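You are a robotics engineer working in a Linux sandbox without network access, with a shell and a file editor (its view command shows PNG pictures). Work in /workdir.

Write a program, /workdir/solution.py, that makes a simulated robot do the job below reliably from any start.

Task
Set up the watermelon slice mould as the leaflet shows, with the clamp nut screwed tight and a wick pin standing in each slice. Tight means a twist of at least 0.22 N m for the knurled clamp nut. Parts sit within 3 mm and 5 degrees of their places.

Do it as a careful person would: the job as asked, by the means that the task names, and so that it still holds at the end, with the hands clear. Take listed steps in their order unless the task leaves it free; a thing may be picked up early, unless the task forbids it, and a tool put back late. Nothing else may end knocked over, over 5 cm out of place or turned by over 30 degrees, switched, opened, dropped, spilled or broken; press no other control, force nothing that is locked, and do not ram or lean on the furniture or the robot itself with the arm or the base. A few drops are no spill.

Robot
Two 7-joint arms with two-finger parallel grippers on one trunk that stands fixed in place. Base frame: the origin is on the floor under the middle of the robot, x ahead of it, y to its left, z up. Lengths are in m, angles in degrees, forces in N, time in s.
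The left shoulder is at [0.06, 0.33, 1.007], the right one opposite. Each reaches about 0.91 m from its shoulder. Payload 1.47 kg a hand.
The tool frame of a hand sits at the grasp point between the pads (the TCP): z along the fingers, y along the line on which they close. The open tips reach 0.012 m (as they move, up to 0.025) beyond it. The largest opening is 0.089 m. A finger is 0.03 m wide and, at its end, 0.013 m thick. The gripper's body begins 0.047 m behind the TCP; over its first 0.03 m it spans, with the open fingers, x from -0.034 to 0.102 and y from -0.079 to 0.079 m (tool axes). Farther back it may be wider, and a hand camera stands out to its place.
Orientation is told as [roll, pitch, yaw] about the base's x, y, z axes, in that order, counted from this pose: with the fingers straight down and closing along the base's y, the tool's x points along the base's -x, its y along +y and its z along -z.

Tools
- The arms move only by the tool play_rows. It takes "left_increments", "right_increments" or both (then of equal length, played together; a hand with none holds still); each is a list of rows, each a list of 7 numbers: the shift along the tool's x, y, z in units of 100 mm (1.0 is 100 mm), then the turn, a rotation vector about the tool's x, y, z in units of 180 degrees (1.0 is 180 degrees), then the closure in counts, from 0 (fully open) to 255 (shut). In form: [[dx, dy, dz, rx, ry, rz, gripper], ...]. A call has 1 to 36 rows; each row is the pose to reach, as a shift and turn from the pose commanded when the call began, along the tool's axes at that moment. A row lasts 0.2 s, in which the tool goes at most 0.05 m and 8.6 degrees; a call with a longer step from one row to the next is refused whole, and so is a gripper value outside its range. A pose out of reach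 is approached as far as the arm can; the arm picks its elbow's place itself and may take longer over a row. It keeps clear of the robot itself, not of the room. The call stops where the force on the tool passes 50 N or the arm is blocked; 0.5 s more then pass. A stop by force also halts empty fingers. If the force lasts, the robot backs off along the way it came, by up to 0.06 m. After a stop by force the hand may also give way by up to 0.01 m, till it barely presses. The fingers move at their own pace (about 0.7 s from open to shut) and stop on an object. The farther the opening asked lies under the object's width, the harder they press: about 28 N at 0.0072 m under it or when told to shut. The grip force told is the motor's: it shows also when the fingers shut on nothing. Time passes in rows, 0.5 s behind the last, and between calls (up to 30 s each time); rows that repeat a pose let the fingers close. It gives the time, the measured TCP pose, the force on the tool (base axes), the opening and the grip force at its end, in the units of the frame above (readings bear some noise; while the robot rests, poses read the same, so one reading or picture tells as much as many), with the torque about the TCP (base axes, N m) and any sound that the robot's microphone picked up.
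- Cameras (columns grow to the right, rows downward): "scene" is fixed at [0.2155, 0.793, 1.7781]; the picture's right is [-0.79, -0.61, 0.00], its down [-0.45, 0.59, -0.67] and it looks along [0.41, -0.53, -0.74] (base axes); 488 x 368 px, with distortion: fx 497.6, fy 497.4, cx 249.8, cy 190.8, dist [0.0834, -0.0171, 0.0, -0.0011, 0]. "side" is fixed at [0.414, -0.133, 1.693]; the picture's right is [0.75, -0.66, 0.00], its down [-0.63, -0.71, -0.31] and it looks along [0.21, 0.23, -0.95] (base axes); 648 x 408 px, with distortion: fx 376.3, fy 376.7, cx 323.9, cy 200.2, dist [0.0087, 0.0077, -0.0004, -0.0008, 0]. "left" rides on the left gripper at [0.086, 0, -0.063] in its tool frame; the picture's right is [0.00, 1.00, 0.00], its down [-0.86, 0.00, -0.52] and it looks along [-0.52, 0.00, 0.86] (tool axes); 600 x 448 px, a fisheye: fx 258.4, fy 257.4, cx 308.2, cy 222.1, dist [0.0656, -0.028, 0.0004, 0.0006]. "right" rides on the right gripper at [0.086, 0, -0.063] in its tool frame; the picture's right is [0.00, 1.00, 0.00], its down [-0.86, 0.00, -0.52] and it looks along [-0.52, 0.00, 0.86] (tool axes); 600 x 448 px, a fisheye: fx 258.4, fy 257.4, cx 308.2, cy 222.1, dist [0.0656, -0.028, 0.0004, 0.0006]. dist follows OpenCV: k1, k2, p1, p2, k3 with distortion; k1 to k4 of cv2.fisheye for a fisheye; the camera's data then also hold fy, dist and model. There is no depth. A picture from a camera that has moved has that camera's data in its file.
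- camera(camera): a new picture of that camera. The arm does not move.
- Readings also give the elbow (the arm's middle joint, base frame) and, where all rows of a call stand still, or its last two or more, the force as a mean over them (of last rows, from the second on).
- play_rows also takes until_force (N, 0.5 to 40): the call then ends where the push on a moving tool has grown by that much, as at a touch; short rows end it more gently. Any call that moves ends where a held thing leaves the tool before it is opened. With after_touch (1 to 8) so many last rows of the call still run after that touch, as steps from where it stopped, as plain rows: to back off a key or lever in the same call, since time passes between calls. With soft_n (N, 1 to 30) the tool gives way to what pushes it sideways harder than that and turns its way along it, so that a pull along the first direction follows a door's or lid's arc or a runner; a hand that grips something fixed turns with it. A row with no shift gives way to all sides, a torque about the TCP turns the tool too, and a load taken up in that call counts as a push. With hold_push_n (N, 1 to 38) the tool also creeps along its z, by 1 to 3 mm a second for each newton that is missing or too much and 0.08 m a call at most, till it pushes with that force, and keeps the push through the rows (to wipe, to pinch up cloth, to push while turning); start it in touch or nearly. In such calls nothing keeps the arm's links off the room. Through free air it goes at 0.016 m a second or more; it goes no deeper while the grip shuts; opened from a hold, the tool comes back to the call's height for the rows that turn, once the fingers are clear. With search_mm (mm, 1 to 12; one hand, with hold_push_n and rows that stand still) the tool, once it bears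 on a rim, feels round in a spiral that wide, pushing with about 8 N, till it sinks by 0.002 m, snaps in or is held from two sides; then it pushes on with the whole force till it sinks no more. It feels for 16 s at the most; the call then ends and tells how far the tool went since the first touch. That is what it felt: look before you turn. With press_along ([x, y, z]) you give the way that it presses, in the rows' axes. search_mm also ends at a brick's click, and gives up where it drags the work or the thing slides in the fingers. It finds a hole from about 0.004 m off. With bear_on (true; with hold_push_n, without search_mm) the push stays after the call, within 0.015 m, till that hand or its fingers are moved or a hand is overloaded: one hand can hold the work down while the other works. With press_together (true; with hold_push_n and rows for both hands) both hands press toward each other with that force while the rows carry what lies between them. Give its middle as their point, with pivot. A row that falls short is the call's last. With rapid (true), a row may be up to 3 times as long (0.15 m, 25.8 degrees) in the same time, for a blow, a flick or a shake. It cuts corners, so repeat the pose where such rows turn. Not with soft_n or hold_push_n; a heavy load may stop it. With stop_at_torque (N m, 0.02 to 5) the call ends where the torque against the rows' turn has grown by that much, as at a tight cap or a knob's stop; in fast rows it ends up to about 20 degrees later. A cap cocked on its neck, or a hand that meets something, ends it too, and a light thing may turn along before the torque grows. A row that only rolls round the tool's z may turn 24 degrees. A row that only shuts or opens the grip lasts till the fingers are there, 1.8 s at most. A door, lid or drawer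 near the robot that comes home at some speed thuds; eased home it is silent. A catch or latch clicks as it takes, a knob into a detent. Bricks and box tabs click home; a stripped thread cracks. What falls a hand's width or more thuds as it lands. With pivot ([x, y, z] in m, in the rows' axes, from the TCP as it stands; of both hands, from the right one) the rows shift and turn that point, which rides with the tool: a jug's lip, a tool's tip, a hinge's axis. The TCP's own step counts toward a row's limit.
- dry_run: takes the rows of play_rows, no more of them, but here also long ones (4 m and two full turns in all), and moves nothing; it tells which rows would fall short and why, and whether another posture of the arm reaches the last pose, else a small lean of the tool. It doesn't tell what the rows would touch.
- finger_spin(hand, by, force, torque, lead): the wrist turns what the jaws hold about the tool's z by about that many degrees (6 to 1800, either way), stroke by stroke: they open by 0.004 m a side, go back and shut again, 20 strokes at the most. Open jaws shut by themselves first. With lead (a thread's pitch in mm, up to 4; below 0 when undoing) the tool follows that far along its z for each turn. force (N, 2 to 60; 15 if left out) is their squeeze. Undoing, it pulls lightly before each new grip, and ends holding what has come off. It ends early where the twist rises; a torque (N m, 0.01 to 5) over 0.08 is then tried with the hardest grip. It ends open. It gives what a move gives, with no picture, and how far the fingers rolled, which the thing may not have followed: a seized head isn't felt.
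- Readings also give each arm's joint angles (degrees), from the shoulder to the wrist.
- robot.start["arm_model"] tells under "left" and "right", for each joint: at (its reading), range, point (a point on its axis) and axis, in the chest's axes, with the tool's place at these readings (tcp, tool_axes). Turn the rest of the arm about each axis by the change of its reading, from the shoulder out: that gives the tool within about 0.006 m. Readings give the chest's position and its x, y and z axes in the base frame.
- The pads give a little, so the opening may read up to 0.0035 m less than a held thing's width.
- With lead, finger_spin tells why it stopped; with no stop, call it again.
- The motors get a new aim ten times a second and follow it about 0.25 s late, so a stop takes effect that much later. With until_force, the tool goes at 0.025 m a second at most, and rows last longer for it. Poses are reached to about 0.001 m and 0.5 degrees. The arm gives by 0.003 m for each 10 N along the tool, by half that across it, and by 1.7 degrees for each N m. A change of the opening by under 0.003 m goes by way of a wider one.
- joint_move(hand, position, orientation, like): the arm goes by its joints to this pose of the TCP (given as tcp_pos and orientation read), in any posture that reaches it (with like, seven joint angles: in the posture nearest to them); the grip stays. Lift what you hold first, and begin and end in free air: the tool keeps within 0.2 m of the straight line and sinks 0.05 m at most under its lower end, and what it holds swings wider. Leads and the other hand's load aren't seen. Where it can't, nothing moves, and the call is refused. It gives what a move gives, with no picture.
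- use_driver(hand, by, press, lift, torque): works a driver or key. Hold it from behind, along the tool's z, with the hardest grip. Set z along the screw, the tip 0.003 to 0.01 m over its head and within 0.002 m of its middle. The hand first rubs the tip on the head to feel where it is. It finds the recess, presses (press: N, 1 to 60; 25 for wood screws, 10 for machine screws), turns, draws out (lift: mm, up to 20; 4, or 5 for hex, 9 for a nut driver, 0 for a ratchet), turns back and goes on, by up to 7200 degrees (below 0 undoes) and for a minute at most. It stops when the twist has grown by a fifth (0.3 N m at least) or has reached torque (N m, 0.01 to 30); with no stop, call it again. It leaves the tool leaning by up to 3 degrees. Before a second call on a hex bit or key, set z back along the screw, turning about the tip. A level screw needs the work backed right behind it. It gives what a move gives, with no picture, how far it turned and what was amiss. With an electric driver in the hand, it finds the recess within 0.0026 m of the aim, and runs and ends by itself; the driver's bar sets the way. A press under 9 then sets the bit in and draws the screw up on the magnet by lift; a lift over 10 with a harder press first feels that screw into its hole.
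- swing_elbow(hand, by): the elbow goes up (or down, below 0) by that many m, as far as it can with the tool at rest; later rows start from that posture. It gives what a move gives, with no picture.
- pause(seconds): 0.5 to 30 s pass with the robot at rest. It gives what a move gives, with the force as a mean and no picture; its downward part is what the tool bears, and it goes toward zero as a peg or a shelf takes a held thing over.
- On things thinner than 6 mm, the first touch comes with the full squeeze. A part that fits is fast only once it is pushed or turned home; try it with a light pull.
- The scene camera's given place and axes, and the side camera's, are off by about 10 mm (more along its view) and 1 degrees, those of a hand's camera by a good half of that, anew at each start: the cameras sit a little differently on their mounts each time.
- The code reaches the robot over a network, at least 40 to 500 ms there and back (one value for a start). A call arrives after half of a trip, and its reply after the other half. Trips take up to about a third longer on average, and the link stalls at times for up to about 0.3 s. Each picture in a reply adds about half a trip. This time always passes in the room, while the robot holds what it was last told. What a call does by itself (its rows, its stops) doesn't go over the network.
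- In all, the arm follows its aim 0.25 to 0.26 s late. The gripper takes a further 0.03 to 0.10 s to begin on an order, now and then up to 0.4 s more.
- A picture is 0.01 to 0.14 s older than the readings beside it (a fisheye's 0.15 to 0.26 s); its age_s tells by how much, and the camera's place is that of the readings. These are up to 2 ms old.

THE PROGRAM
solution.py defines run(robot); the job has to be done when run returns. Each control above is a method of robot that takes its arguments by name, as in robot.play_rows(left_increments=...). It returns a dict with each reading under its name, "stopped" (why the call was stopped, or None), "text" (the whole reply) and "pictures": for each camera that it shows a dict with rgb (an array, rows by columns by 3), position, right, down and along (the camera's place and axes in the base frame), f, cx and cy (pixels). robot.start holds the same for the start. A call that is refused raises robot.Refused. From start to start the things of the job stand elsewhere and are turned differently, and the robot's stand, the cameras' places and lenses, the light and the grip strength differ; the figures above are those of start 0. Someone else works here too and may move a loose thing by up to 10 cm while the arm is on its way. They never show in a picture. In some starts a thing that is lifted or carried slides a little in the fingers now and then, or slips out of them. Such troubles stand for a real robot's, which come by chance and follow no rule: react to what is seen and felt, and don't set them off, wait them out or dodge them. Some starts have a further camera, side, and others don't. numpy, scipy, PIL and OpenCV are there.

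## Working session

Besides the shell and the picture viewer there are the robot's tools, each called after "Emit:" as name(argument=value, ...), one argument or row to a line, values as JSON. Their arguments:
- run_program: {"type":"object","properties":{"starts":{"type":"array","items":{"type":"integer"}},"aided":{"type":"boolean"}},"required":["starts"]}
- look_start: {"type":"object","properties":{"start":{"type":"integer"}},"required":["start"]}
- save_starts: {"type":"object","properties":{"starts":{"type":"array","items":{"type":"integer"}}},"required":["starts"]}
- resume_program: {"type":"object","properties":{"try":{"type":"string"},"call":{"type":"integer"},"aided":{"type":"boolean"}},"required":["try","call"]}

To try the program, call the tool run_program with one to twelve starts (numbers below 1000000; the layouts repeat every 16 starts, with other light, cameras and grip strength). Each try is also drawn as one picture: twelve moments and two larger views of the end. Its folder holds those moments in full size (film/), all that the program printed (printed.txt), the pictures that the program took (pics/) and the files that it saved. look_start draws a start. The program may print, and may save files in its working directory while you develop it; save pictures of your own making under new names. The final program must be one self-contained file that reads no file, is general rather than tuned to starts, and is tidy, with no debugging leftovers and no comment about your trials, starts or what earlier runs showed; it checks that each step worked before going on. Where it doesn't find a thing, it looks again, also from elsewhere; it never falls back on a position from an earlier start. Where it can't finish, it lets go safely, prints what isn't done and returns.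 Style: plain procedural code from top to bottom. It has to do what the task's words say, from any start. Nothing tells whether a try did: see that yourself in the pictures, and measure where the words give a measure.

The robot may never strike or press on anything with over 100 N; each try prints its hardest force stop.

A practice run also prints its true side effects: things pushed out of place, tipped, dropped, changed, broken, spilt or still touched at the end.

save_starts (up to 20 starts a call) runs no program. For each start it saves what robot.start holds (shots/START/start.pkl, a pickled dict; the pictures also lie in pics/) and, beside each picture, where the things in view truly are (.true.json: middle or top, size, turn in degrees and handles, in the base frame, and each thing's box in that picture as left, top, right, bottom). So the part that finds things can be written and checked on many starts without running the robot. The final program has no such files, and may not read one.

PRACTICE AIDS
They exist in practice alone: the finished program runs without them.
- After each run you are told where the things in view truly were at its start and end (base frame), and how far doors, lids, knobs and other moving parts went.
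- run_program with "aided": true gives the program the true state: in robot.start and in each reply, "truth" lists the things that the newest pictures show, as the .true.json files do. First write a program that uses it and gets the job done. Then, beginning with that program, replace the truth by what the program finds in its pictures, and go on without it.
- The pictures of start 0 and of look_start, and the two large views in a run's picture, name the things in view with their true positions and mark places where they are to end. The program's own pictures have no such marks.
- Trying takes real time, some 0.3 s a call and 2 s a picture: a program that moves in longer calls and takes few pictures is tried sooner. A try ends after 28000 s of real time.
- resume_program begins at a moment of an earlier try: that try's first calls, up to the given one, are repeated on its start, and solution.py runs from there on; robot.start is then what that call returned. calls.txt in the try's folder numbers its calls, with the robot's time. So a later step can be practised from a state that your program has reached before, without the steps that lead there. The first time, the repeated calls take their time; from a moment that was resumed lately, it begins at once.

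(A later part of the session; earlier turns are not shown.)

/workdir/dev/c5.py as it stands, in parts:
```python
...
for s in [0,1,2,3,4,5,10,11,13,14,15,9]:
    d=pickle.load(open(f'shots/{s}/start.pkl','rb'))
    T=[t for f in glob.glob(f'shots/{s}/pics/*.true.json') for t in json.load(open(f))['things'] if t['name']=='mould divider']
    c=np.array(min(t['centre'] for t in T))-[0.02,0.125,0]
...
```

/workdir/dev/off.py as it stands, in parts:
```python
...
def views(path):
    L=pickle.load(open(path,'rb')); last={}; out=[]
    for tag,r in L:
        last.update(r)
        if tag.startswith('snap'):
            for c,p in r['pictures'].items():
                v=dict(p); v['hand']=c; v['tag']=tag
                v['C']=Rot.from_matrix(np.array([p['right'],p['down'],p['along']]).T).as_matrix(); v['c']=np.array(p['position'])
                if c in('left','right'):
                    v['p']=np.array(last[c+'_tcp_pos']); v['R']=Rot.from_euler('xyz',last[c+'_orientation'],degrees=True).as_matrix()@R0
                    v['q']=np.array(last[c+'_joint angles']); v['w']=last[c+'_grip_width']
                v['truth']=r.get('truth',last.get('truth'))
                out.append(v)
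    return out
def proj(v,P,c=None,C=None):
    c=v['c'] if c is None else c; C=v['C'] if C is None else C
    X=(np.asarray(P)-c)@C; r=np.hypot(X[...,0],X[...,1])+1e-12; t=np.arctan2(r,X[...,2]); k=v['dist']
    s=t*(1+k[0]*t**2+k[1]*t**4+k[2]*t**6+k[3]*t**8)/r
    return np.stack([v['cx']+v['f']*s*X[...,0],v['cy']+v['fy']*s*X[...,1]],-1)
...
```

View /workdir/v/a.png

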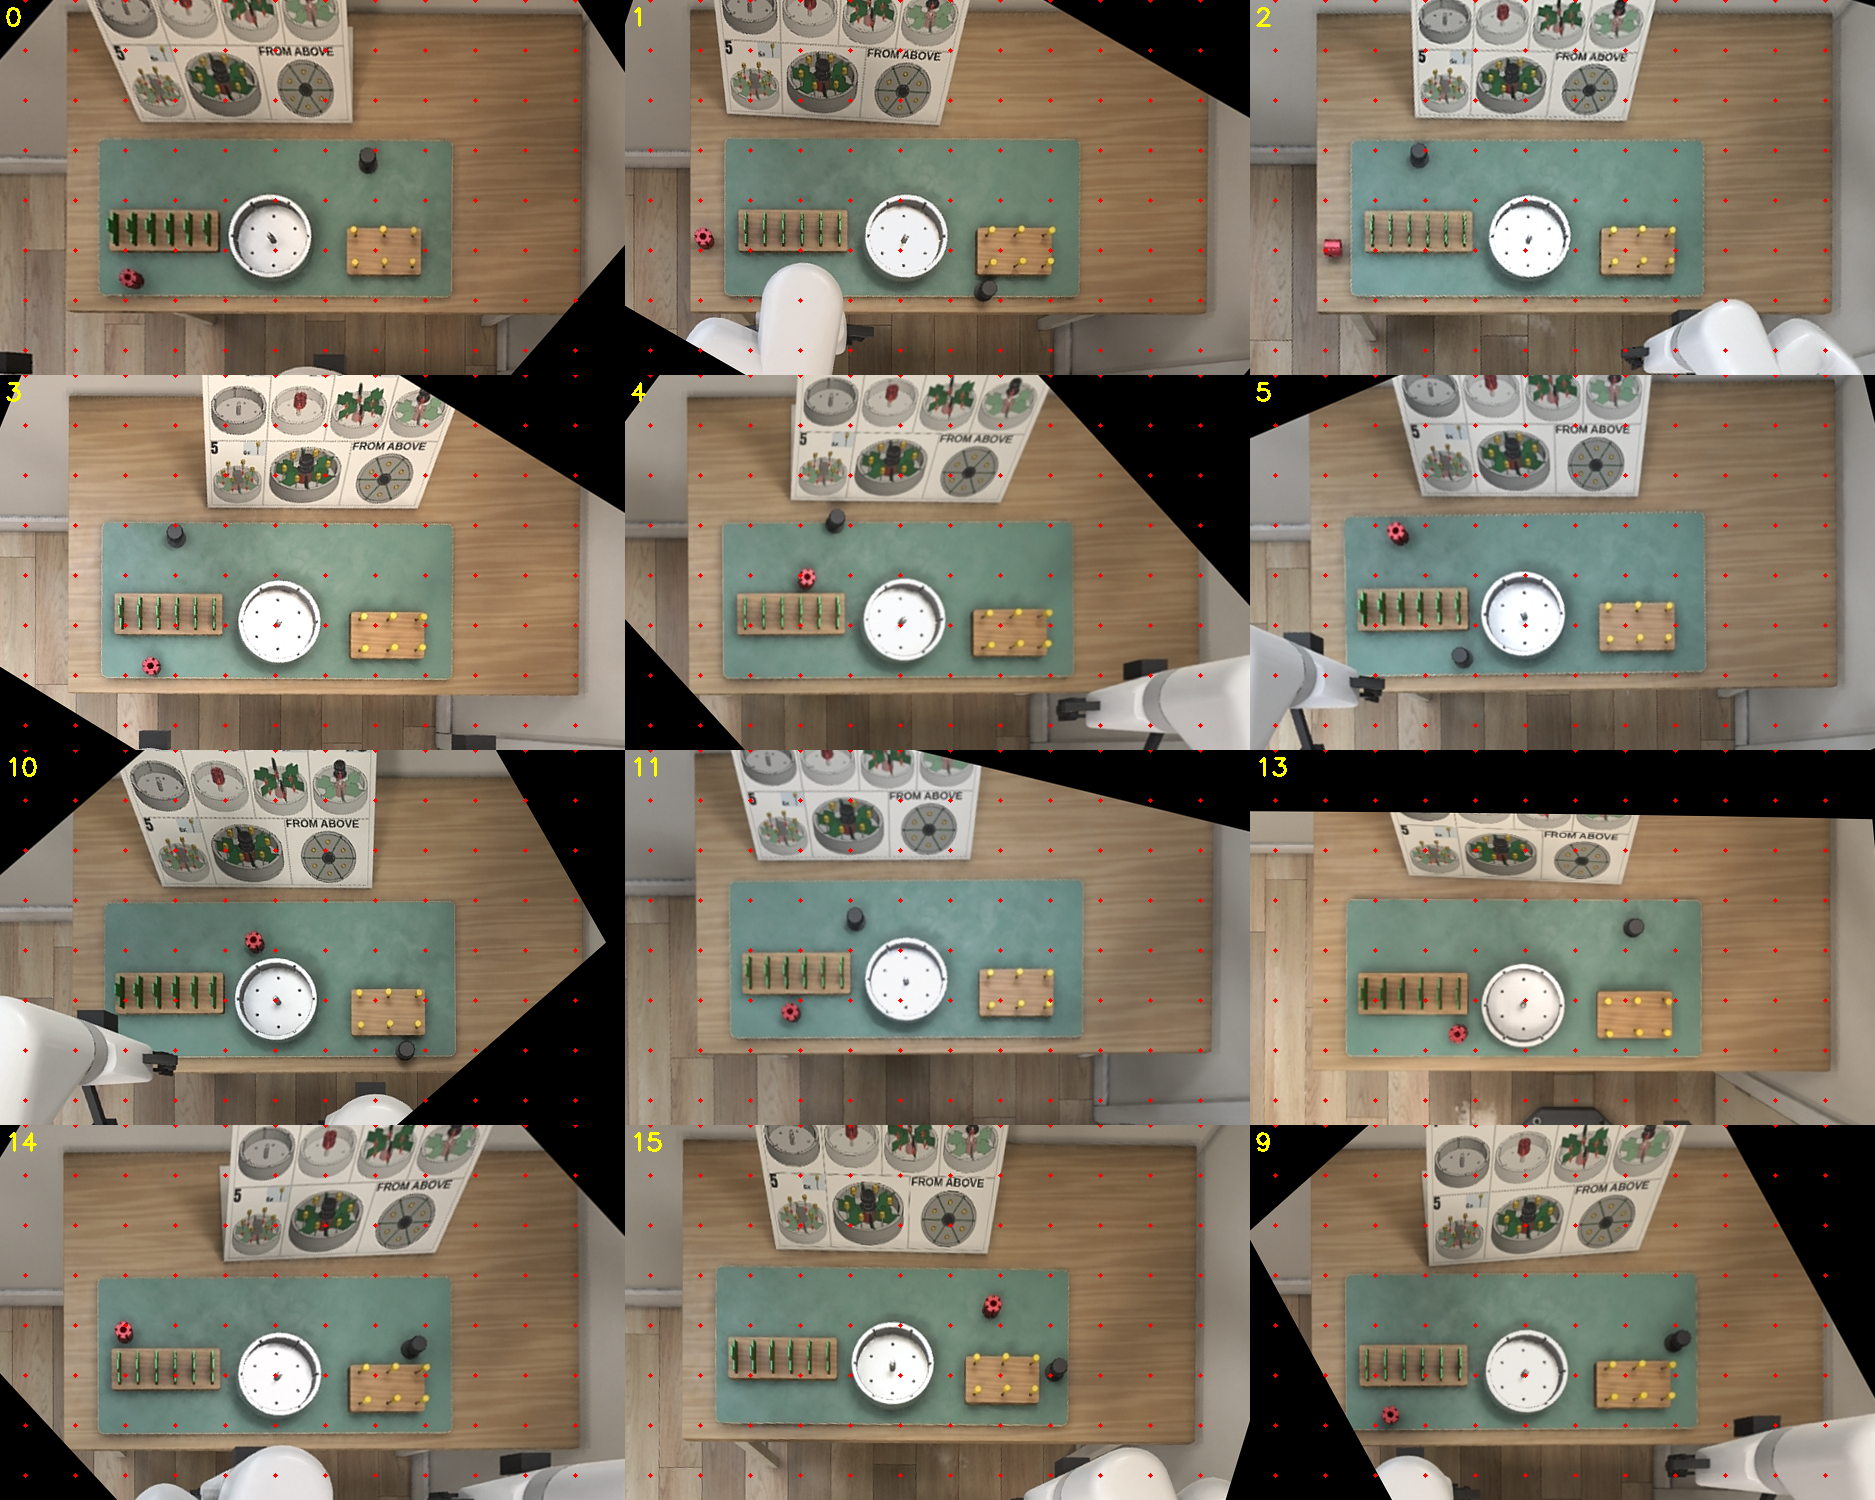

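```bash
cd /workdir; cat > dev/c6.py <<'E'
import sys,json,glob,os; sys.path.insert(0,'dev')
from off import *
L=[]
for s in sorted(map(int,os.listdir('shots'))):
    d=pickle.load(open(f'shots/{s}/start.pkl','rb'))
    T=[t for f in glob.glob(f'shots/{s}/pics/*.true.json') for t in json.load(open(f))['things'] if t['name']=='mould divider']
    c=np.array(min(t['centre'] for t in T))-[0.02,0.125,0]
    for h in('left','right'):
        v=dict(d['pictures'][h]); v['c']=np.array(v['position']); v['C']=np.array([v['right'],v['down'],v['along']]).T
        if abs(v['c'][1]-c[1])>0.3: continue
        X,Y=np.meshgrid(np.arange(0.25,-0.15,-0.0025),np.arange(0.42,-0.42,-0.0025),indexing='ij')
        uv=proj(v,np.stack([c[0]+X,c[1]+Y,X*0+0.76],-1)).astype(np.float32)
        im=cv2.remap(v['rgb'],uv[...,0],uv[...,1],cv2.INTER_CUBIC)
        cv2.putText(im,f'{s}{h[0]}',(5,15),0,0.5,(255,255,0),1); L.append(im)
print(len(L))
L=L[:48]
cv2.imwrite('v/a.png',np.vstack([np.hstack(L[i:i+6]) for i in range(0,len(L)-5,6)])[...,::-1])
E
python3 dev/c6.py
```

```text
57
```

View /workdir/v/a.png

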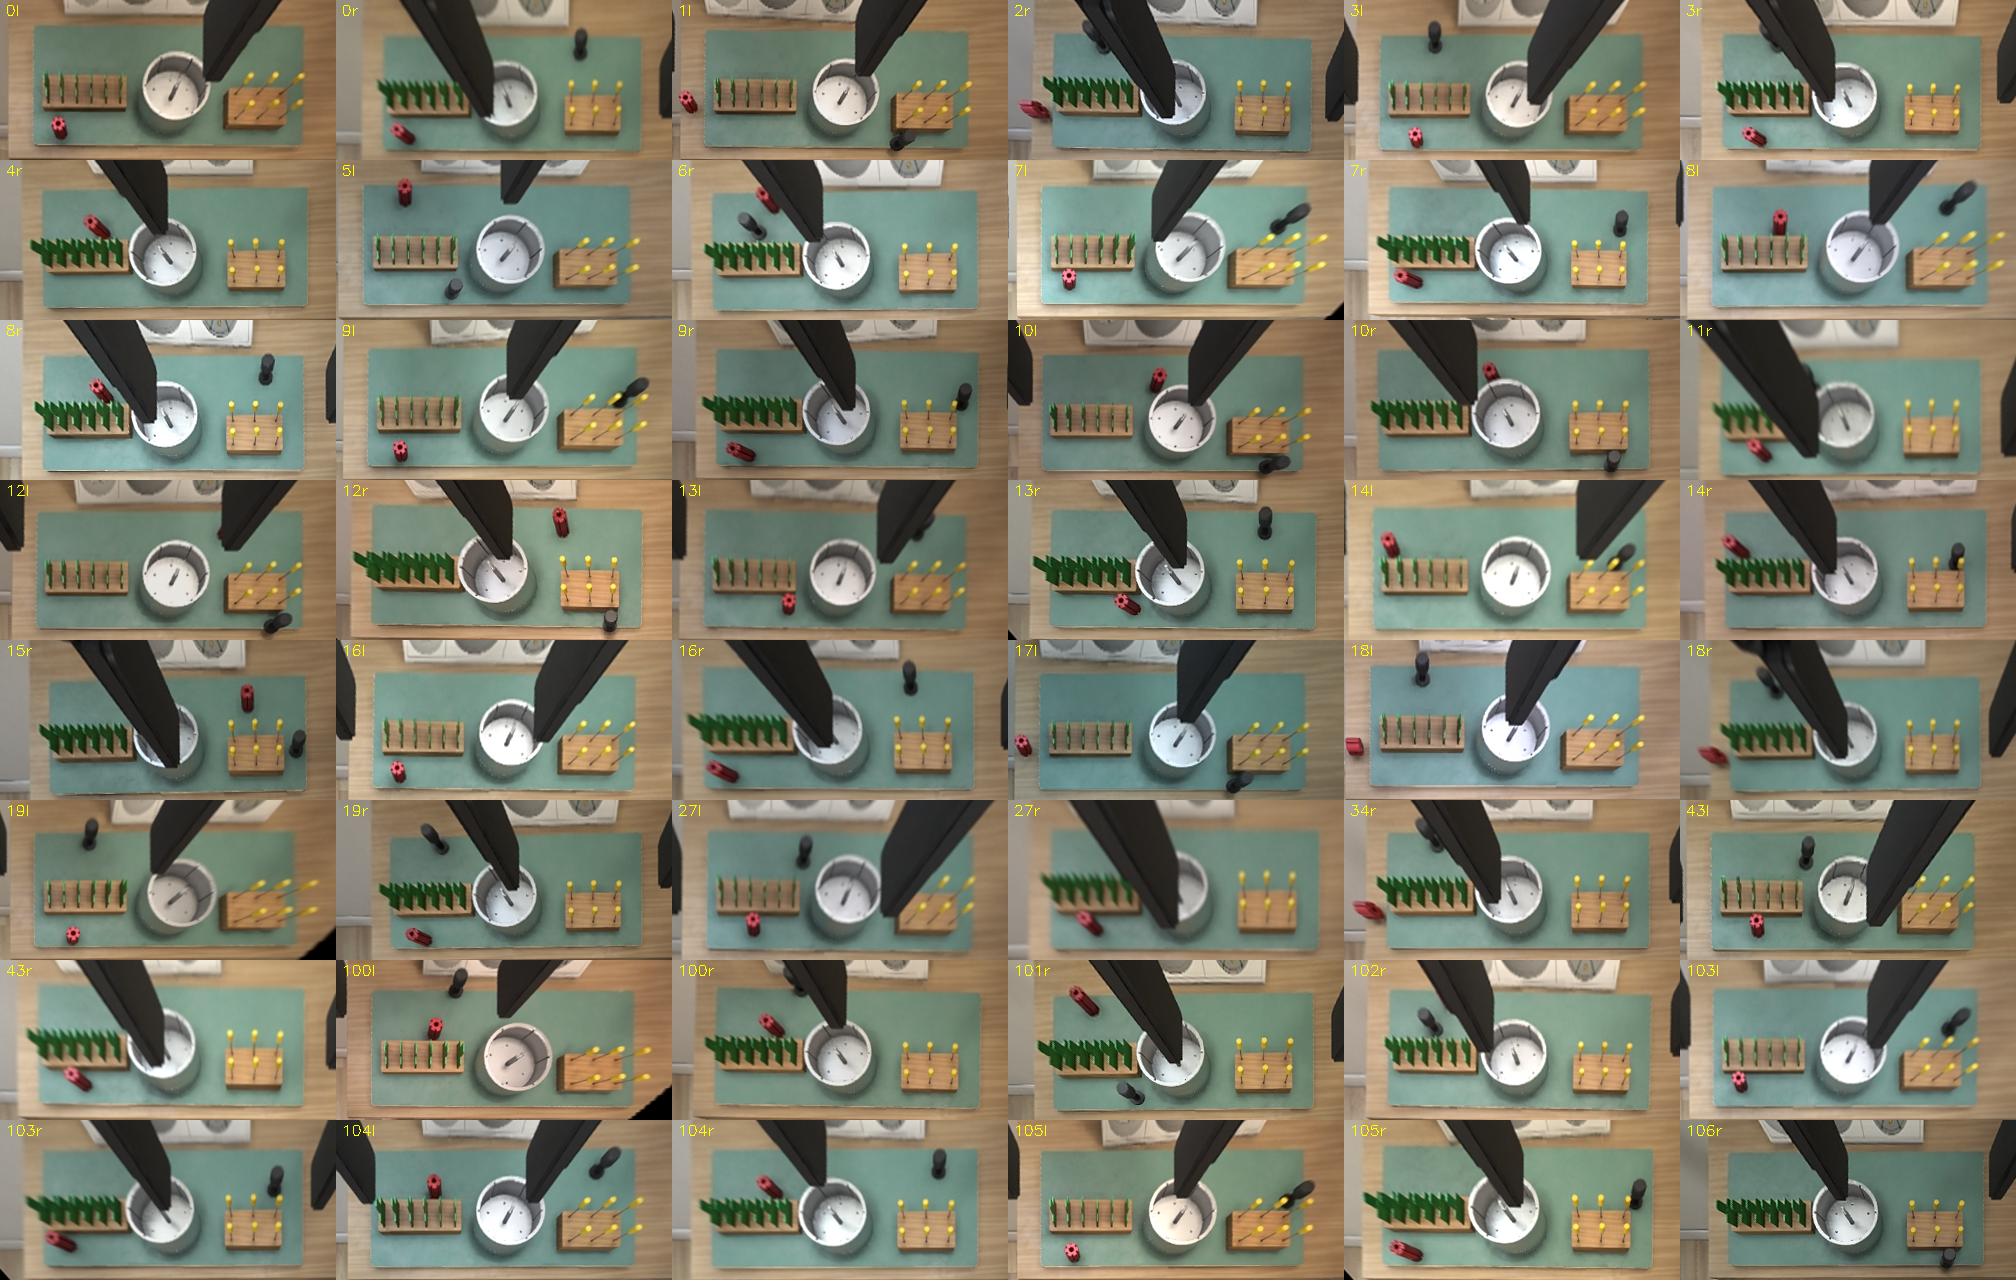

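```bash
cd /workdir; ls; ls dev runs shots | head -100; cat dev/base1.py; cat dev/off.py
```

```text
dev
pics
runs
shots
solution.py
start0
tools_mont.py
v
dev:
base0.py
base1.py
c1.py
c2.py
c3.py
c4.py
c5.py
c6.py
e1.py
e2.py
e3.py
e4.py
off.py
up.py

runs:
002_start2
003_start0
005_start3
006_start3
007_start3

shots:
0
1
10
100
1002
101
102
103
104
105
106
107
108
109
11
110
12
13
14
15
16
17
18
19
2
27
3
34
4
43
5
50
6
7
8
9
import math, pickle, time
import numpy as np, cv2
from scipy.spatial.transform import Rotation as Rot
np.set_printoptions(precision=4,suppress=True,linewidth=200)
R0=np.diag([-1.,1.,-1.])
S={}
LOG=[]
AIM={}
SIDE={'left':1,'right':-1}
def ori(roll=0,pitch=0,yaw=0):
    return Rot.from_euler('xyz',[roll,pitch,yaw],degrees=True).as_matrix()@R0
def euler(R): return [float(a) for a in Rot.from_matrix(R@R0).as_euler('xyz',degrees=True)]
def pose(h):
    r=S['r']; return np.array(r[h+'_tcp_pos']),ori(*r[h+'_orientation'])
def note(r,tag=''):
    S['r']={**S['r'],**r}
    LOG.append((tag,{k:v for k,v in r.items()}))
    return r
def init(robot):
    S['robot']=robot; S['r']=dict(robot.start); S['g']={'left':0,'right':0}
    LOG.append(('start',dict(robot.start)))
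    for h in SIDE: AIM[h]=pose(h)
def extra(r):
    return [l for l in r['text'].split('\n') if not l.startswith(('left_','right_','time','chest','left joints','right joints'))]
def move(h,p=None,R=None,g=None,step=0.04,astep=8,hold=0,tag='',**kw):
    p0,Ra=AIM[h]
    p=p0 if p is None else np.array(p,float); R=Ra if R is None else R
    if g is not None: S['g'][h]=g
    d=Ra.T@(p-p0); w=Rot.from_matrix(Ra.T@R).as_rotvec()
    n=max(1,math.ceil(max(np.linalg.norm(d)/step,np.degrees(np.linalg.norm(w))/astep)))
    rows=[list(d*10*k/n)+list(w/np.pi*k/n)+[S['g'][h]] for k in list(range(1,n+1))+[n]*hold]
    rows=[[float(x) for x in r] for r in rows]
    r=note(S['robot'].play_rows(**{h+'_increments':rows},**kw),tag or 'move')
    AIM[h]=pose(h) if (r['stopped'] or 'reach' in r['text'] or 'hold_push_n' in kw) else (p,R)
    return r
def jmove(h,p,R):
    sg=SIDE[h]; ph=math.degrees(math.atan2(p[1]-0.33*sg,p[0]-0.06))
    psi=euler(R)[2]; rel=(sg*(psi-ph))%360
    like=[-sg*ph,35,0,85,0,55,rel-180]
    r=note(S['robot'].joint_move(hand=h,position=[float(x) for x in p],orientation=euler(R),like=like),'jmove')
    AIM[h]=(np.array(p,float),R)
    return r
def pause(t=0.5,tag='pause'):
    return note(S['robot'].pause(seconds=t),tag)
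def err(h):
    q,Q=pose(h); p,R=AIM[h]; return np.round((q-p)*1000,1),np.round(np.degrees(Rot.from_matrix(Q@R.T).as_rotvec()),2)
def show(h,s=''):
    r=S['r']; print(s,'t',r['time'],r[h+'_tcp_pos'],*err(h),'F',r[h+'_contact_force'],'M',r[h+'_moment'],'w',r[h+'_grip_width'],r[h+'_finger_force'],extra(r))
def snap(c,tag=''):
    r=note(S['robot'].camera(camera=c),'snap '+tag)
    return r['pictures'][c]
def dump():
    pickle.dump(LOG,open('log.pkl','wb'))
import pickle,numpy as np,cv2
from scipy.spatial.transform import Rotation as Rot
from scipy.optimize import least_squares
from scipy.ndimage import map_coordinates,gaussian_filter
np.set_printoptions(precision=4,suppress=True,linewidth=200)
R0=np.diag([-1.,1,-1])
CAMP=np.array([0.086,0,-0.063]); a=np.radians(31.17)
CAMR=np.array([[0,1,0],[-np.cos(a),0,-np.sin(a)],[-np.sin(a),0,np.cos(a)]]).T
def views(path):
    L=pickle.load(open(path,'rb')); last={}; out=[]
    for tag,r in L:
        last.update(r)
        if tag.startswith('snap'):
            for c,p in r['pictures'].items():
                v=dict(p); v['hand']=c; v['tag']=tag
                v['C']=Rot.from_matrix(np.array([p['right'],p['down'],p['along']]).T).as_matrix(); v['c']=np.array(p['position'])
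                if c in('left','right'):
                    v['p']=np.array(last[c+'_tcp_pos']); v['R']=Rot.from_euler('xyz',last[c+'_orientation'],degrees=True).as_matrix()@R0
                    v['q']=np.array(last[c+'_joint angles']); v['w']=last[c+'_grip_width']
                v['truth']=r.get('truth',last.get('truth'))
                out.append(v)
    return out
def proj(v,P,c=None,C=None):
    c=v['c'] if c is None else c; C=v['C'] if C is None else C
    X=(np.asarray(P)-c)@C; r=np.hypot(X[...,0],X[...,1])+1e-12; t=np.arctan2(r,X[...,2]); k=v['dist']
    s=t*(1+k[0]*t**2+k[1]*t**4+k[2]*t**6+k[3]*t**8)/r
    return np.stack([v['cx']+v['f']*s*X[...,0],v['cy']+v['fy']*s*X[...,1]],-1)
def rect(v,ctr,z,half,res,c=None,C=None,img=None):
    g=np.arange(-half,half+res/2,res); X,Y=np.meshgrid(g,g,indexing='ij')
    uv=proj(v,np.stack([ctr[0]+X,ctr[1]+Y,X*0+z],-1),c,C).astype(np.float32)
    return cv2.remap(v['rgb'] if img is None else img,uv[...,0],uv[...,1],cv2.INTER_CUBIC)
```

```bash
cd /workdir; cat dev/c2.py; cat dev/c3.py; cat dev/e4.py; cat dev/up.py; cat dev/c4.py
```

```text
import sys; sys.path.insert(0,'dev')
from off import *
V=views('runs/005_start3/log.pkl')
def lin(v): return v['rgb'].astype(np.float32).mean(2)
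def hole(v,P,search,c=None,C=None,rad=0.00275):
    res=0.0001; half=search+0.005
    im=rect(v,P,P[2],half,res,c,C,lin(v))
    im=gaussian_filter(im,1.5)
    gx,gy=np.gradient(im); m=np.hypot(gx,gy)+1e-6; w=np.minimum(m,np.percentile(m,97)*0.5)/m
    k=np.arange(-40,41)*res; X,Y=np.meshgrid(k,k,indexing='ij'); r=np.hypot(X,Y)+1e-9
    ring=np.exp(-0.5*((r-rad)/0.0002)**2)
    sc=cv2.filter2D(gx*w,-1,(ring*X/r).astype(np.float32))+cv2.filter2D(gy*w,-1,(ring*Y/r).astype(np.float32))
    sc=sc[45:-45,45:-45]; i,j=np.unravel_index(sc.argmax(),sc.shape)
    return np.array([P[0]-half+(i+45)*res,P[1]-half+(j+45)*res,P[2]]),sc.max()
A=np.radians(np.arange(6)*60)
for v in V:
    v['h']=np.array([proj(v,hole(v,np.array([0.635+0.048*np.cos(a),0.08+0.048*np.sin(a),0.749]),0.008)[0]) for a in A])
def campose(v,x,src):
    if src=='tcp': R=v['R']; p=v['p']
    else: R=v['C']@CAMR.T; p=v['c']-R@CAMP
    return p+R@(CAMP+x[:3]), R@CAMR@Rot.from_rotvec(x[3:6]).as_matrix()
def holes(x): return np.stack([x[0]+x[4]*np.cos(A+x[3]),x[1]+x[4]*np.sin(A+x[3]),x[2]+0*A],-1)
for h in('left','right'):
  W=[v for v in V if v['hand']==h]
  for src in('tcp','cam'):
    def f(x): return np.concatenate([(proj(v,holes(x[6:]),*campose(v,x,src))-v['h']).ravel() for v in W])
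    s=least_squares(f,np.r_[np.zeros(6),0.635,0.08,0.749,0,0.048],loss='soft_l1',f_scale=0.3,x_scale=1e-3)
    r=s.fun.reshape(len(W),6,2)
    print(h,src,s.x[:3]*1000,np.degrees(s.x[3:6]),s.x[6:]*1000,'rms',np.sqrt((r**2).mean()),np.median(abs(r)),'per-view mean',r.mean(1).std(0))
    if src=='tcp':
        for v in W: v['c2'],v['C2']=campose(v,s.x,src)
pickle.dump(V,open('v/V.pkl','wb'))
L=[rect(v,[0.635,0.08],0.781,0.09,0.0005,v['c2'],v['C2']) for v in V]
cv2.imwrite('v/a.png',np.vstack([np.hstack(L[i:i+5]) for i in range(0,15,5)])[...,::-1])
# rim: polar unwrap
def polar(v,z,r0,r1,dr=0.0001,n=1440):
    r=np.arange(r0,r1,dr); a=np.arange(n)*2*np.pi/n
    Rr,Aa=np.meshgrid(r,a,indexing='ij')
    uv=proj(v,np.stack([0.635+Rr*np.cos(Aa),0.08+Rr*np.sin(Aa),Rr*0+z],-1),v['c2'],v['C2']).astype(np.float32)
    return cv2.remap(v['rgb'],uv[...,0],uv[...,1],cv2.INTER_CUBIC)
cv2.imwrite('v/a.png',np.vstack([polar(V[i],0.785,0.066,0.082) for i in(0,1,3,5,9,11,13,18)])[...,::-1])
import sys; sys.path.insert(0,'dev')
from off import *
V=pickle.load(open('v/V.pkl','rb'))
A=np.radians(np.arange(6)*60)
def ray(v,uv):
    x=(uv[...,0]-v['cx'])/v['f']; y=(uv[...,1]-v['cy'])/v['fy']; d=np.hypot(x,y)+1e-12; t=d.copy(); k=v['dist']
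    for _ in range(8): t=d/(1+k[0]*t**2+k[1]*t**4+k[2]*t**6+k[3]*t**8)
    return np.stack([x/d*np.sin(t),y/d*np.sin(t),np.cos(t)],-1)
def rim(v,z=0.786,R=0.078):
    im=v['rgb'].min(2).astype(np.float32)
    a=np.arange(120)*np.pi/60; r=R+np.arange(-0.0025,0.00251,0.00005)
    P=np.stack([0.635+np.outer(np.cos(a),r),0.08+np.outer(np.sin(a),r),np.full((120,len(r)),z)],-1)
    uv=proj(v,P,v['c2'],v['C2'])
    pr=map_coordinates(im,[uv[...,1],uv[...,0]],order=3,mode='nearest')
    g=-gaussian_filter(pr,(0,5),order=(0,1)); j=g.argmax(1)
    ok=(j>5)&(j<len(r)-6)&(pr[:,10]-pr[:,-10]>25)&(uv[np.arange(120),j,1]>3)&(pr.min(1)>60)
    return uv[np.arange(120),j][ok]
for v in V: v['rim']=rim(v)
def campose(v,x): return v['p']+v['R']@(CAMP+x[:3]), v['R']@CAMR@Rot.from_rotvec(x[3:6]).as_matrix()
def onplane(v,uv,z,c,C):
    d=ray(v,uv)@C.T; return c+d*((z-c[2])/d[:,2])[:,None]
for intr in(0,1):
  def f(x,split=False):
    out=[];O=[]
    cx,cy,zf,yaw,rh,zr,rr=x[12:19]
    for v in V:
        v=dict(v)
        if intr: v['f']*=1+x[19]; v['fy']*=1+x[20]; v['cx']+=x[21]*258; v['cy']+=x[22]*258; v['dist']=np.array(v['dist'])+[x[23],0,0,0]
        c,C=campose(v,x[:6] if v['hand']=='left' else x[6:12])
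        H=onplane(v,v['h'],zf,c,C)[:,:2]-np.stack([cx+rh*np.cos(A+yaw),cy+rh*np.sin(A+yaw)],-1)
        P=onplane(v,v['rim'],zr,c,C); e=np.hypot(P[:,0]-cx,P[:,1]-cy)-rr
        out+=[H.ravel()*1000,e*400]; O.append((H*1000,e*1000))
    return O if split else np.concatenate(out)
  s=least_squares(f,np.r_[np.zeros(12),0.635,0.08,0.753,0,0.0475,0.786,0.078,np.zeros(5*intr)],loss='cauchy',f_scale=0.2,x_scale=1e-3)
  x=s.x; print(x[:6]*1000,x[6:12]*1000,x[12:]*1000,s.cost)
  O=f(x,True); print('hole',np.median([abs(o[0]) for o in O]),'rim',np.median(np.concatenate([abs(o[1]) for o in O])),[round(float(np.median(o[1])),2) for o in O],[len(o[1]) for o in O])
  if not intr:
    for v in V: v['c2'],v['C2']=campose(v,x[:6] if v['hand']=='left' else x[6:12])
    print(np.array([o[0] for o in O]).reshape(len(O),-1).round(1))
pickle.dump(V,open('v/V2.pkl','wb'))
CAMP=np.array([0.086,0,-0.063]); ALONG=np.array([-0.518,0,0.8554]); DOWN=np.array([-0.8554,0,-0.518])
def view(h,C,R,D,tag,up=0.1,j=False):
    d=ALONG-up*DOWN; d/=np.linalg.norm(d)
    p=np.array(C)-R@(CAMP+D*d)
    (jmove if j else move)(h,p,R) if j else move(h,p,R,hold=2)
    show(h,tag); snap(h,tag)
def run(robot):
    init(robot)
    h='left'
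    jmove(h,[0.55,0.3,0.95],ori(0,0,90))
    view(h,[0.551,0.327,0.771],ori(0,20,170),0.11,'core',up=0.3)
    view(h,[0.655,0.385,0.771],ori(0,-10,270),0.125,'div',up=0.1)
    view(h,[0.808,0.281,0.76],ori(0,-35,20),0.125,'nut',up=-0.2)
    jmove('left',[0.6,0.1,0.95],ori(0,0,90))
    move('left',g=220,hold=3)
    h='right'
    jmove(h,[0.55,-0.2,0.95],ori(0,0,-20))
    view(h,[0.645,-0.134,0.78],ori(0,-10,-10),0.125,'pin',up=0.0)
    # right hand looks at the left one
    move(h,[0.55,-0.2,0.95])
    R=Rot.from_euler('x',60,degrees=True).as_matrix()@ori(0,0,-90)
    R=Rot.from_euler('x',115,degrees=True).as_matrix()@ori(0,0,-90)
    R=Rot.from_euler('x',75,degrees=True).as_matrix()@ori(0,0,-90)
    move(h,[0.6,-0.08,0.9],R,hold=2); show(h,'obs'); print(S['r']['right_joint angles'])
    snap(h,'hand')
    move('left',R=ori(0,0,180),hold=2); show('left'); snap(h,'hand')
    move('left',g=130,hold=2); snap(h,'hand')
    dump()
import sys,cv2,numpy as np
# usage: up.py out scale [x0,y0,x1,y1|-] cols files...
out,sc,box,cols=sys.argv[1],float(sys.argv[2]),sys.argv[3],int(sys.argv[4])
L=[]
for f in sys.argv[5:]:
    im=cv2.imread(f)
    if box!='-':
        x0,y0,x1,y1=map(int,box.split(',')); im=im[y0:y1,x0:x1]
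    im=cv2.resize(im,None,fx=sc,fy=sc,interpolation=cv2.INTER_CUBIC)
    cv2.putText(im,f.split('/')[-1][:-4],(3,14),0,0.5,(0,255,255),1)
    L.append(im)
H=max(i.shape[0] for i in L);W=max(i.shape[1] for i in L)
L=[cv2.copyMakeBorder(i,0,H-i.shape[0],0,W-i.shape[1],0) for i in L]
while len(L)%cols: L.append(L[0]*0)
cv2.imwrite(out,np.vstack([np.hstack(L[i:i+cols]) for i in range(0,len(L),cols)]))
import sys; sys.path.insert(0,'dev')
from off import *
V=views('runs/007_start3/log.pkl')
X={'left':np.array([-1.9102,-0.5392,-2.9469,-5.8879,13.1548,-0.8735])/1000,'right':np.array([2.2556,-0.5566,-13.2244,2.1897,-5.0828,-1.9499])/1000}
for v in V:
    x=X[v['hand']]; v['c'],v['C']=v['p']+v['R']@(CAMP+x[:3]), v['R']@CAMR@Rot.from_rotvec(x[3:6]).as_matrix()
def plane(v,o,a,b,ha,hb,res=0.0001,grid=0.005):
    ga=np.arange(-ha,ha,res); gb=np.arange(hb,-hb,-res); B,A=np.meshgrid(gb,ga,indexing='ij')
    uv=proj(v,np.array(o)+A[...,None]*np.array(a)+B[...,None]*np.array(b)).astype(np.float32)
    im=cv2.remap(v['rgb'],uv[...,0],uv[...,1],cv2.INTER_CUBIC); im=(255*(im/255.)**0.6).astype(np.uint8)
    for i in np.arange(-20,21)*grid:
        for j in np.arange(-20,21)*grid:
            cv2.circle(im,(int(round((i+ha)/res)),int(round((hb-j)/res))),2 if (i==0 or j==0) else 1,(255,255,0) if (i==0 or j==0) else (0,0,255),-1)
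    return im
if __name__=='__main__':
  L=[plane(V[0],[0.557,0.275,0.771],[1,0,0],[0,1,0],0.04,0.03),plane(V[1],[0.655,0.386,0.763],[1,0,0],[0,0,1],0.04,0.03),
   plane(V[2],[0.802,0.271,0.758],[0.34,-0.94,0],[0,0,1],0.04,0.03),plane(V[3],[0.640,-0.134,0.775],[0,1,0],[0,0,1],0.04,0.03),
   plane(V[4],[0.6,0.1,0.955],[1,0,0],[0,0,1],0.04,0.03),plane(V[5],[0.6,0.08,0.955],[1,0,0],[0,0,1],0.04,0.03)]
  L=[l[:600,:800] for l in L]
  cv2.imwrite('v/a.png',np.vstack([np.hstack(L[i:i+2]) for i in(0,2,4)])[...,::-1])
```

View /workdir/start0/pics/000_side.png

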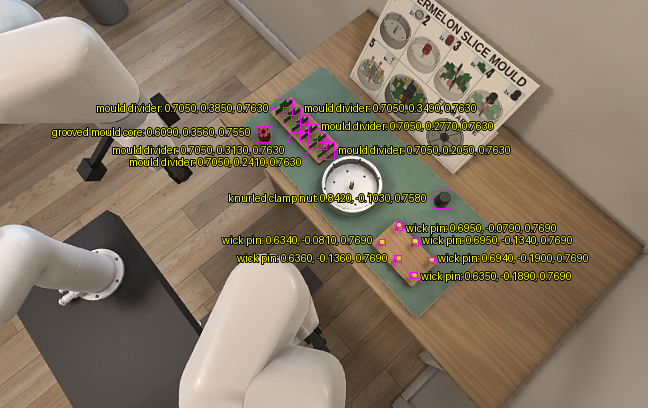

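View /workdir/start0/pics/000_scene.png

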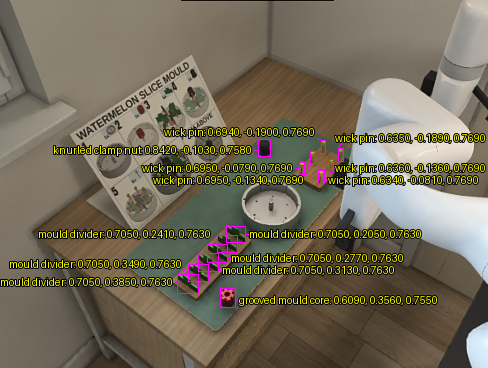

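```bash
cd /workdir; ls shots/0 shots/0/pics shots/2/pics; cat shots/0/pics/*scene.true.json | python3 -c "
import json,sys
d=json.load(sys.stdin)
print(type(d))
for t in (d if isinstance(d,list) else d.get('things',d)): print(t)
"; python3 -c "
import pickle
s=pickle.load(open('shots/0/start.pkl','rb'))
print(s.keys()); print(s['arm_model']); print(s['text'])
"
```

```text
shots/0:
pics
start.pkl

shots/0/pics:
000_left.json
000_left.png
000_left.true.json
000_right.json
000_right.png
000_right.true.json
000_scene.json
000_scene.png
000_scene.true.json
000_side.json
000_side.png
000_side.true.json

shots/2/pics:
000_left.json
000_left.png
000_left.true.json
000_right.json
000_right.png
000_right.true.json
000_scene.json
000_scene.png
000_scene.true.json
000_side.json
000_side.png
000_side.true.json
<class 'dict'>
{'name': 'grooved mould core', 'centre': [0.609, 0.356, 0.755], 'size': [0.034, 0.034, 0.032], 'yaw': 53.0, 'tilt': 0, 'foot_top_z': [0.739, 0.771], 'box': [220, 288, 235, 307]}
{'name': 'mould divider', 'centre': [0.705, 0.385, 0.763], 'size': [0.06, 0.002, 0.048], 'yaw': 0.0, 'tilt': 0, 'foot_top_z': [0.739, 0.787], 'box': [177, 274, 198, 293]}
{'name': 'mould divider', 'centre': [0.705, 0.349, 0.763], 'size': [0.06, 0.002, 0.048], 'yaw': 0.0, 'tilt': 0, 'foot_top_z': [0.739, 0.787], 'box': [188, 264, 208, 281]}
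{'name': 'mould divider', 'centre': [0.705, 0.313, 0.763], 'size': [0.06, 0.002, 0.048], 'yaw': 0.0, 'tilt': 0, 'foot_top_z': [0.739, 0.787], 'box': [198, 253, 218, 271]}
{'name': 'mould divider', 'centre': [0.705, 0.277, 0.763], 'size': [0.06, 0.002, 0.048], 'yaw': 0.0, 'tilt': 0, 'foot_top_z': [0.739, 0.787], 'box': [207, 244, 227, 262]}
{'name': 'mould divider', 'centre': [0.705, 0.241, 0.763], 'size': [0.06, 0.002, 0.048], 'yaw': 0.0, 'tilt': 0, 'foot_top_z': [0.739, 0.787], 'box': [217, 235, 237, 252]}
{'name': 'mould divider', 'centre': [0.705, 0.205, 0.763], 'size': [0.06, 0.002, 0.048], 'yaw': 0.0, 'tilt': 0, 'foot_top_z': [0.739, 0.787], 'box': [226, 226, 245, 242]}
{'name': 'wick pin', 'centre': [0.634, -0.081, 0.769], 'size': [0.012, 0.012, 0.06], 'yaw': 0.0, 'tilt': 2, 'foot_top_z': [0.739, 0.799], 'box': [318, 170, 324, 183]}
{'name': 'wick pin', 'centre': [0.636, -0.136, 0.769], 'size': [0.012, 0.012, 0.06], 'yaw': 0.0, 'tilt': 2, 'foot_top_z': [0.739, 0.799], 'box': [329, 159, 333, 172]}
{'name': 'wick pin', 'centre': [0.635, -0.189, 0.769], 'size': [0.012, 0.012, 0.06], 'yaw': 0.0, 'tilt': 2, 'foot_top_z': [0.739, 0.799], 'box': [338, 148, 343, 161]}
{'name': 'wick pin', 'centre': [0.695, -0.079, 0.769], 'size': [0.012, 0.012, 0.06], 'yaw': 0.0, 'tilt': 2, 'foot_top_z': [0.739, 0.799], 'box': [299, 162, 304, 174]}
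{'name': 'wick pin', 'centre': [0.695, -0.134, 0.769], 'size': [0.012, 0.012, 0.06], 'yaw': 0.0, 'tilt': 2, 'foot_top_z': [0.739, 0.799], 'box': [310, 151, 315, 163]}
{'name': 'wick pin', 'centre': [0.694, -0.19, 0.769], 'size': [0.012, 0.012, 0.06], 'yaw': 0.0, 'tilt': 2, 'foot_top_z': [0.739, 0.799], 'box': [321, 140, 325, 153]}
{'name': 'knurled clamp nut', 'centre': [0.842, -0.103, 0.758], 'size': [0.038, 0.038, 0.038], 'yaw': 138.0, 'tilt': 0, 'foot_top_z': [0.739, 0.777], 'box': [258, 139, 270, 156]}
dict_keys(['stopped', 'text', 'time', 'left_tcp_pos', 'left_orientation', 'left_contact_force', 'left_moment', 'left_grip_width', 'left_finger_force', 'left_joint angles', 'left_elbow', 'right_tcp_pos', 'right_orientation', 'right_contact_force', 'right_moment', 'right_grip_width', 'right_finger_force', 'right_joint angles', 'right_elbow', 'chest position', 'chest axes', 'pictures', 'arm_model'])
{'left': {'at': [59.39, -35.56, -32.58, 121.39, -18.25, 89.69, -147.98], 'range': [[-175.0, 175.0], [-116.0, 118.0], [-175.0, 175.0], [-3.0, 181.0], [-175.0, 175.0], [-95.0, 178.0], [-175.0, 175.0]], 'point': [[0.06, 0.33, 0.0], [0.06, 0.33, 0.0], [-0.0268, 0.4767, 0.2384], [0.0159, 0.4601, 0.2641], [0.3195, 0.2988, 0.3358], [0.3195, 0.2988, 0.3358], [0.3839, 0.2585, 0.2388]], 'axis': [[0.0, 0.0, -1.0], [0.8607, 0.5092, 0.0], [0.2961, -0.5006, -0.8135], [0.5022, 0.806, -0.3132], [-0.8478, 0.5303, 0.0054], [0.5304, 0.8478, 0.0], [0.0, 0.0, 1.0]], 'slides': [False, False, False, False, False, False, False], 'tcp': [0.3839, 0.2585, 0.089], 'tool_axes': [[-1.0, 0.0001, 0.0], [0.0001, 1.0, 0.0], [0.0, 0.0, -1.0]]}, 'right': {'at': [43.65, -13.2, -4.95, 112.61, -1.14, 80.54, -140.99], 'range': [[-175.0, 175.0], [-116.0, 118.0], [-175.0, 175.0], [-3.0, 181.0], [-175.0, 175.0], [-95.0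, 178.0], [-175.0, 175.0]], 'point': [[0.06, -0.33, 0.0], [0.06, -0.33, 0.0], [0.0116, -0.3762, 0.2853], [0.0515, -0.3443, 0.2972], [0.3249, -0.1248, 0.3174], [0.3249, -0.1248, 0.3174], [0.384, -0.077, 0.2204]], 'axis': [[0.0, 0.0, 1.0], [-0.6902, 0.7236, 0.0], [-0.1653, -0.1577, 0.9736], [-0.6269, 0.7789, 0.0197], [0.7664, 0.621, -0.1642], [-0.6295, 0.777, 0.0001], [0.0, 0.0001, -1.0]], 'slides': [False, False, False, False, False, False, False], 'tcp': [0.384, -0.077, 0.0706], 'tool_axes': [[-1.0, -0.0001, 0.0], [-0.0001, 1.0, 0.0001], [0.0, 0.0001, -1.0]]}}
time: 0.0
left_tcp_pos: [0.3838, 0.2585, 1.0961]
left_orientation: [0.0, 0.0, 0.0]
left_contact_force: [-0.5, 0.8, 0.4]
left_moment: [-0.01, -0.02, 0.01]
left_grip_width: 0.0887
left_finger_force: 0.0
left_joint angles: [59.4, -35.6, -32.6, 121.4, -18.2, 89.7, -148.0]
left_elbow: [0.0179, 0.4601, 1.2722]
right_tcp_pos: [0.3841, -0.0769, 1.0776]
right_orientation: [0.0, 0.0, 0.0]
right_contact_force: [-0.5, -0.6, -0.2]
right_moment: [-0.02, 0.0, -0.01]
right_grip_width: 0.0888
right_finger_force: 0.1
right_joint angles: [43.6, -13.2, -5.0, 112.6, -1.1, 80.5, -141.0]
right_elbow: [0.0501, -0.3462, 1.3043]
chest position: [-0.0, -0.0, 1.0069]
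chest axes: [[1.0, 0.0, 0.0], [0.0, 1.0, 0.0], [0.0, 0.0, 1.0]]
```

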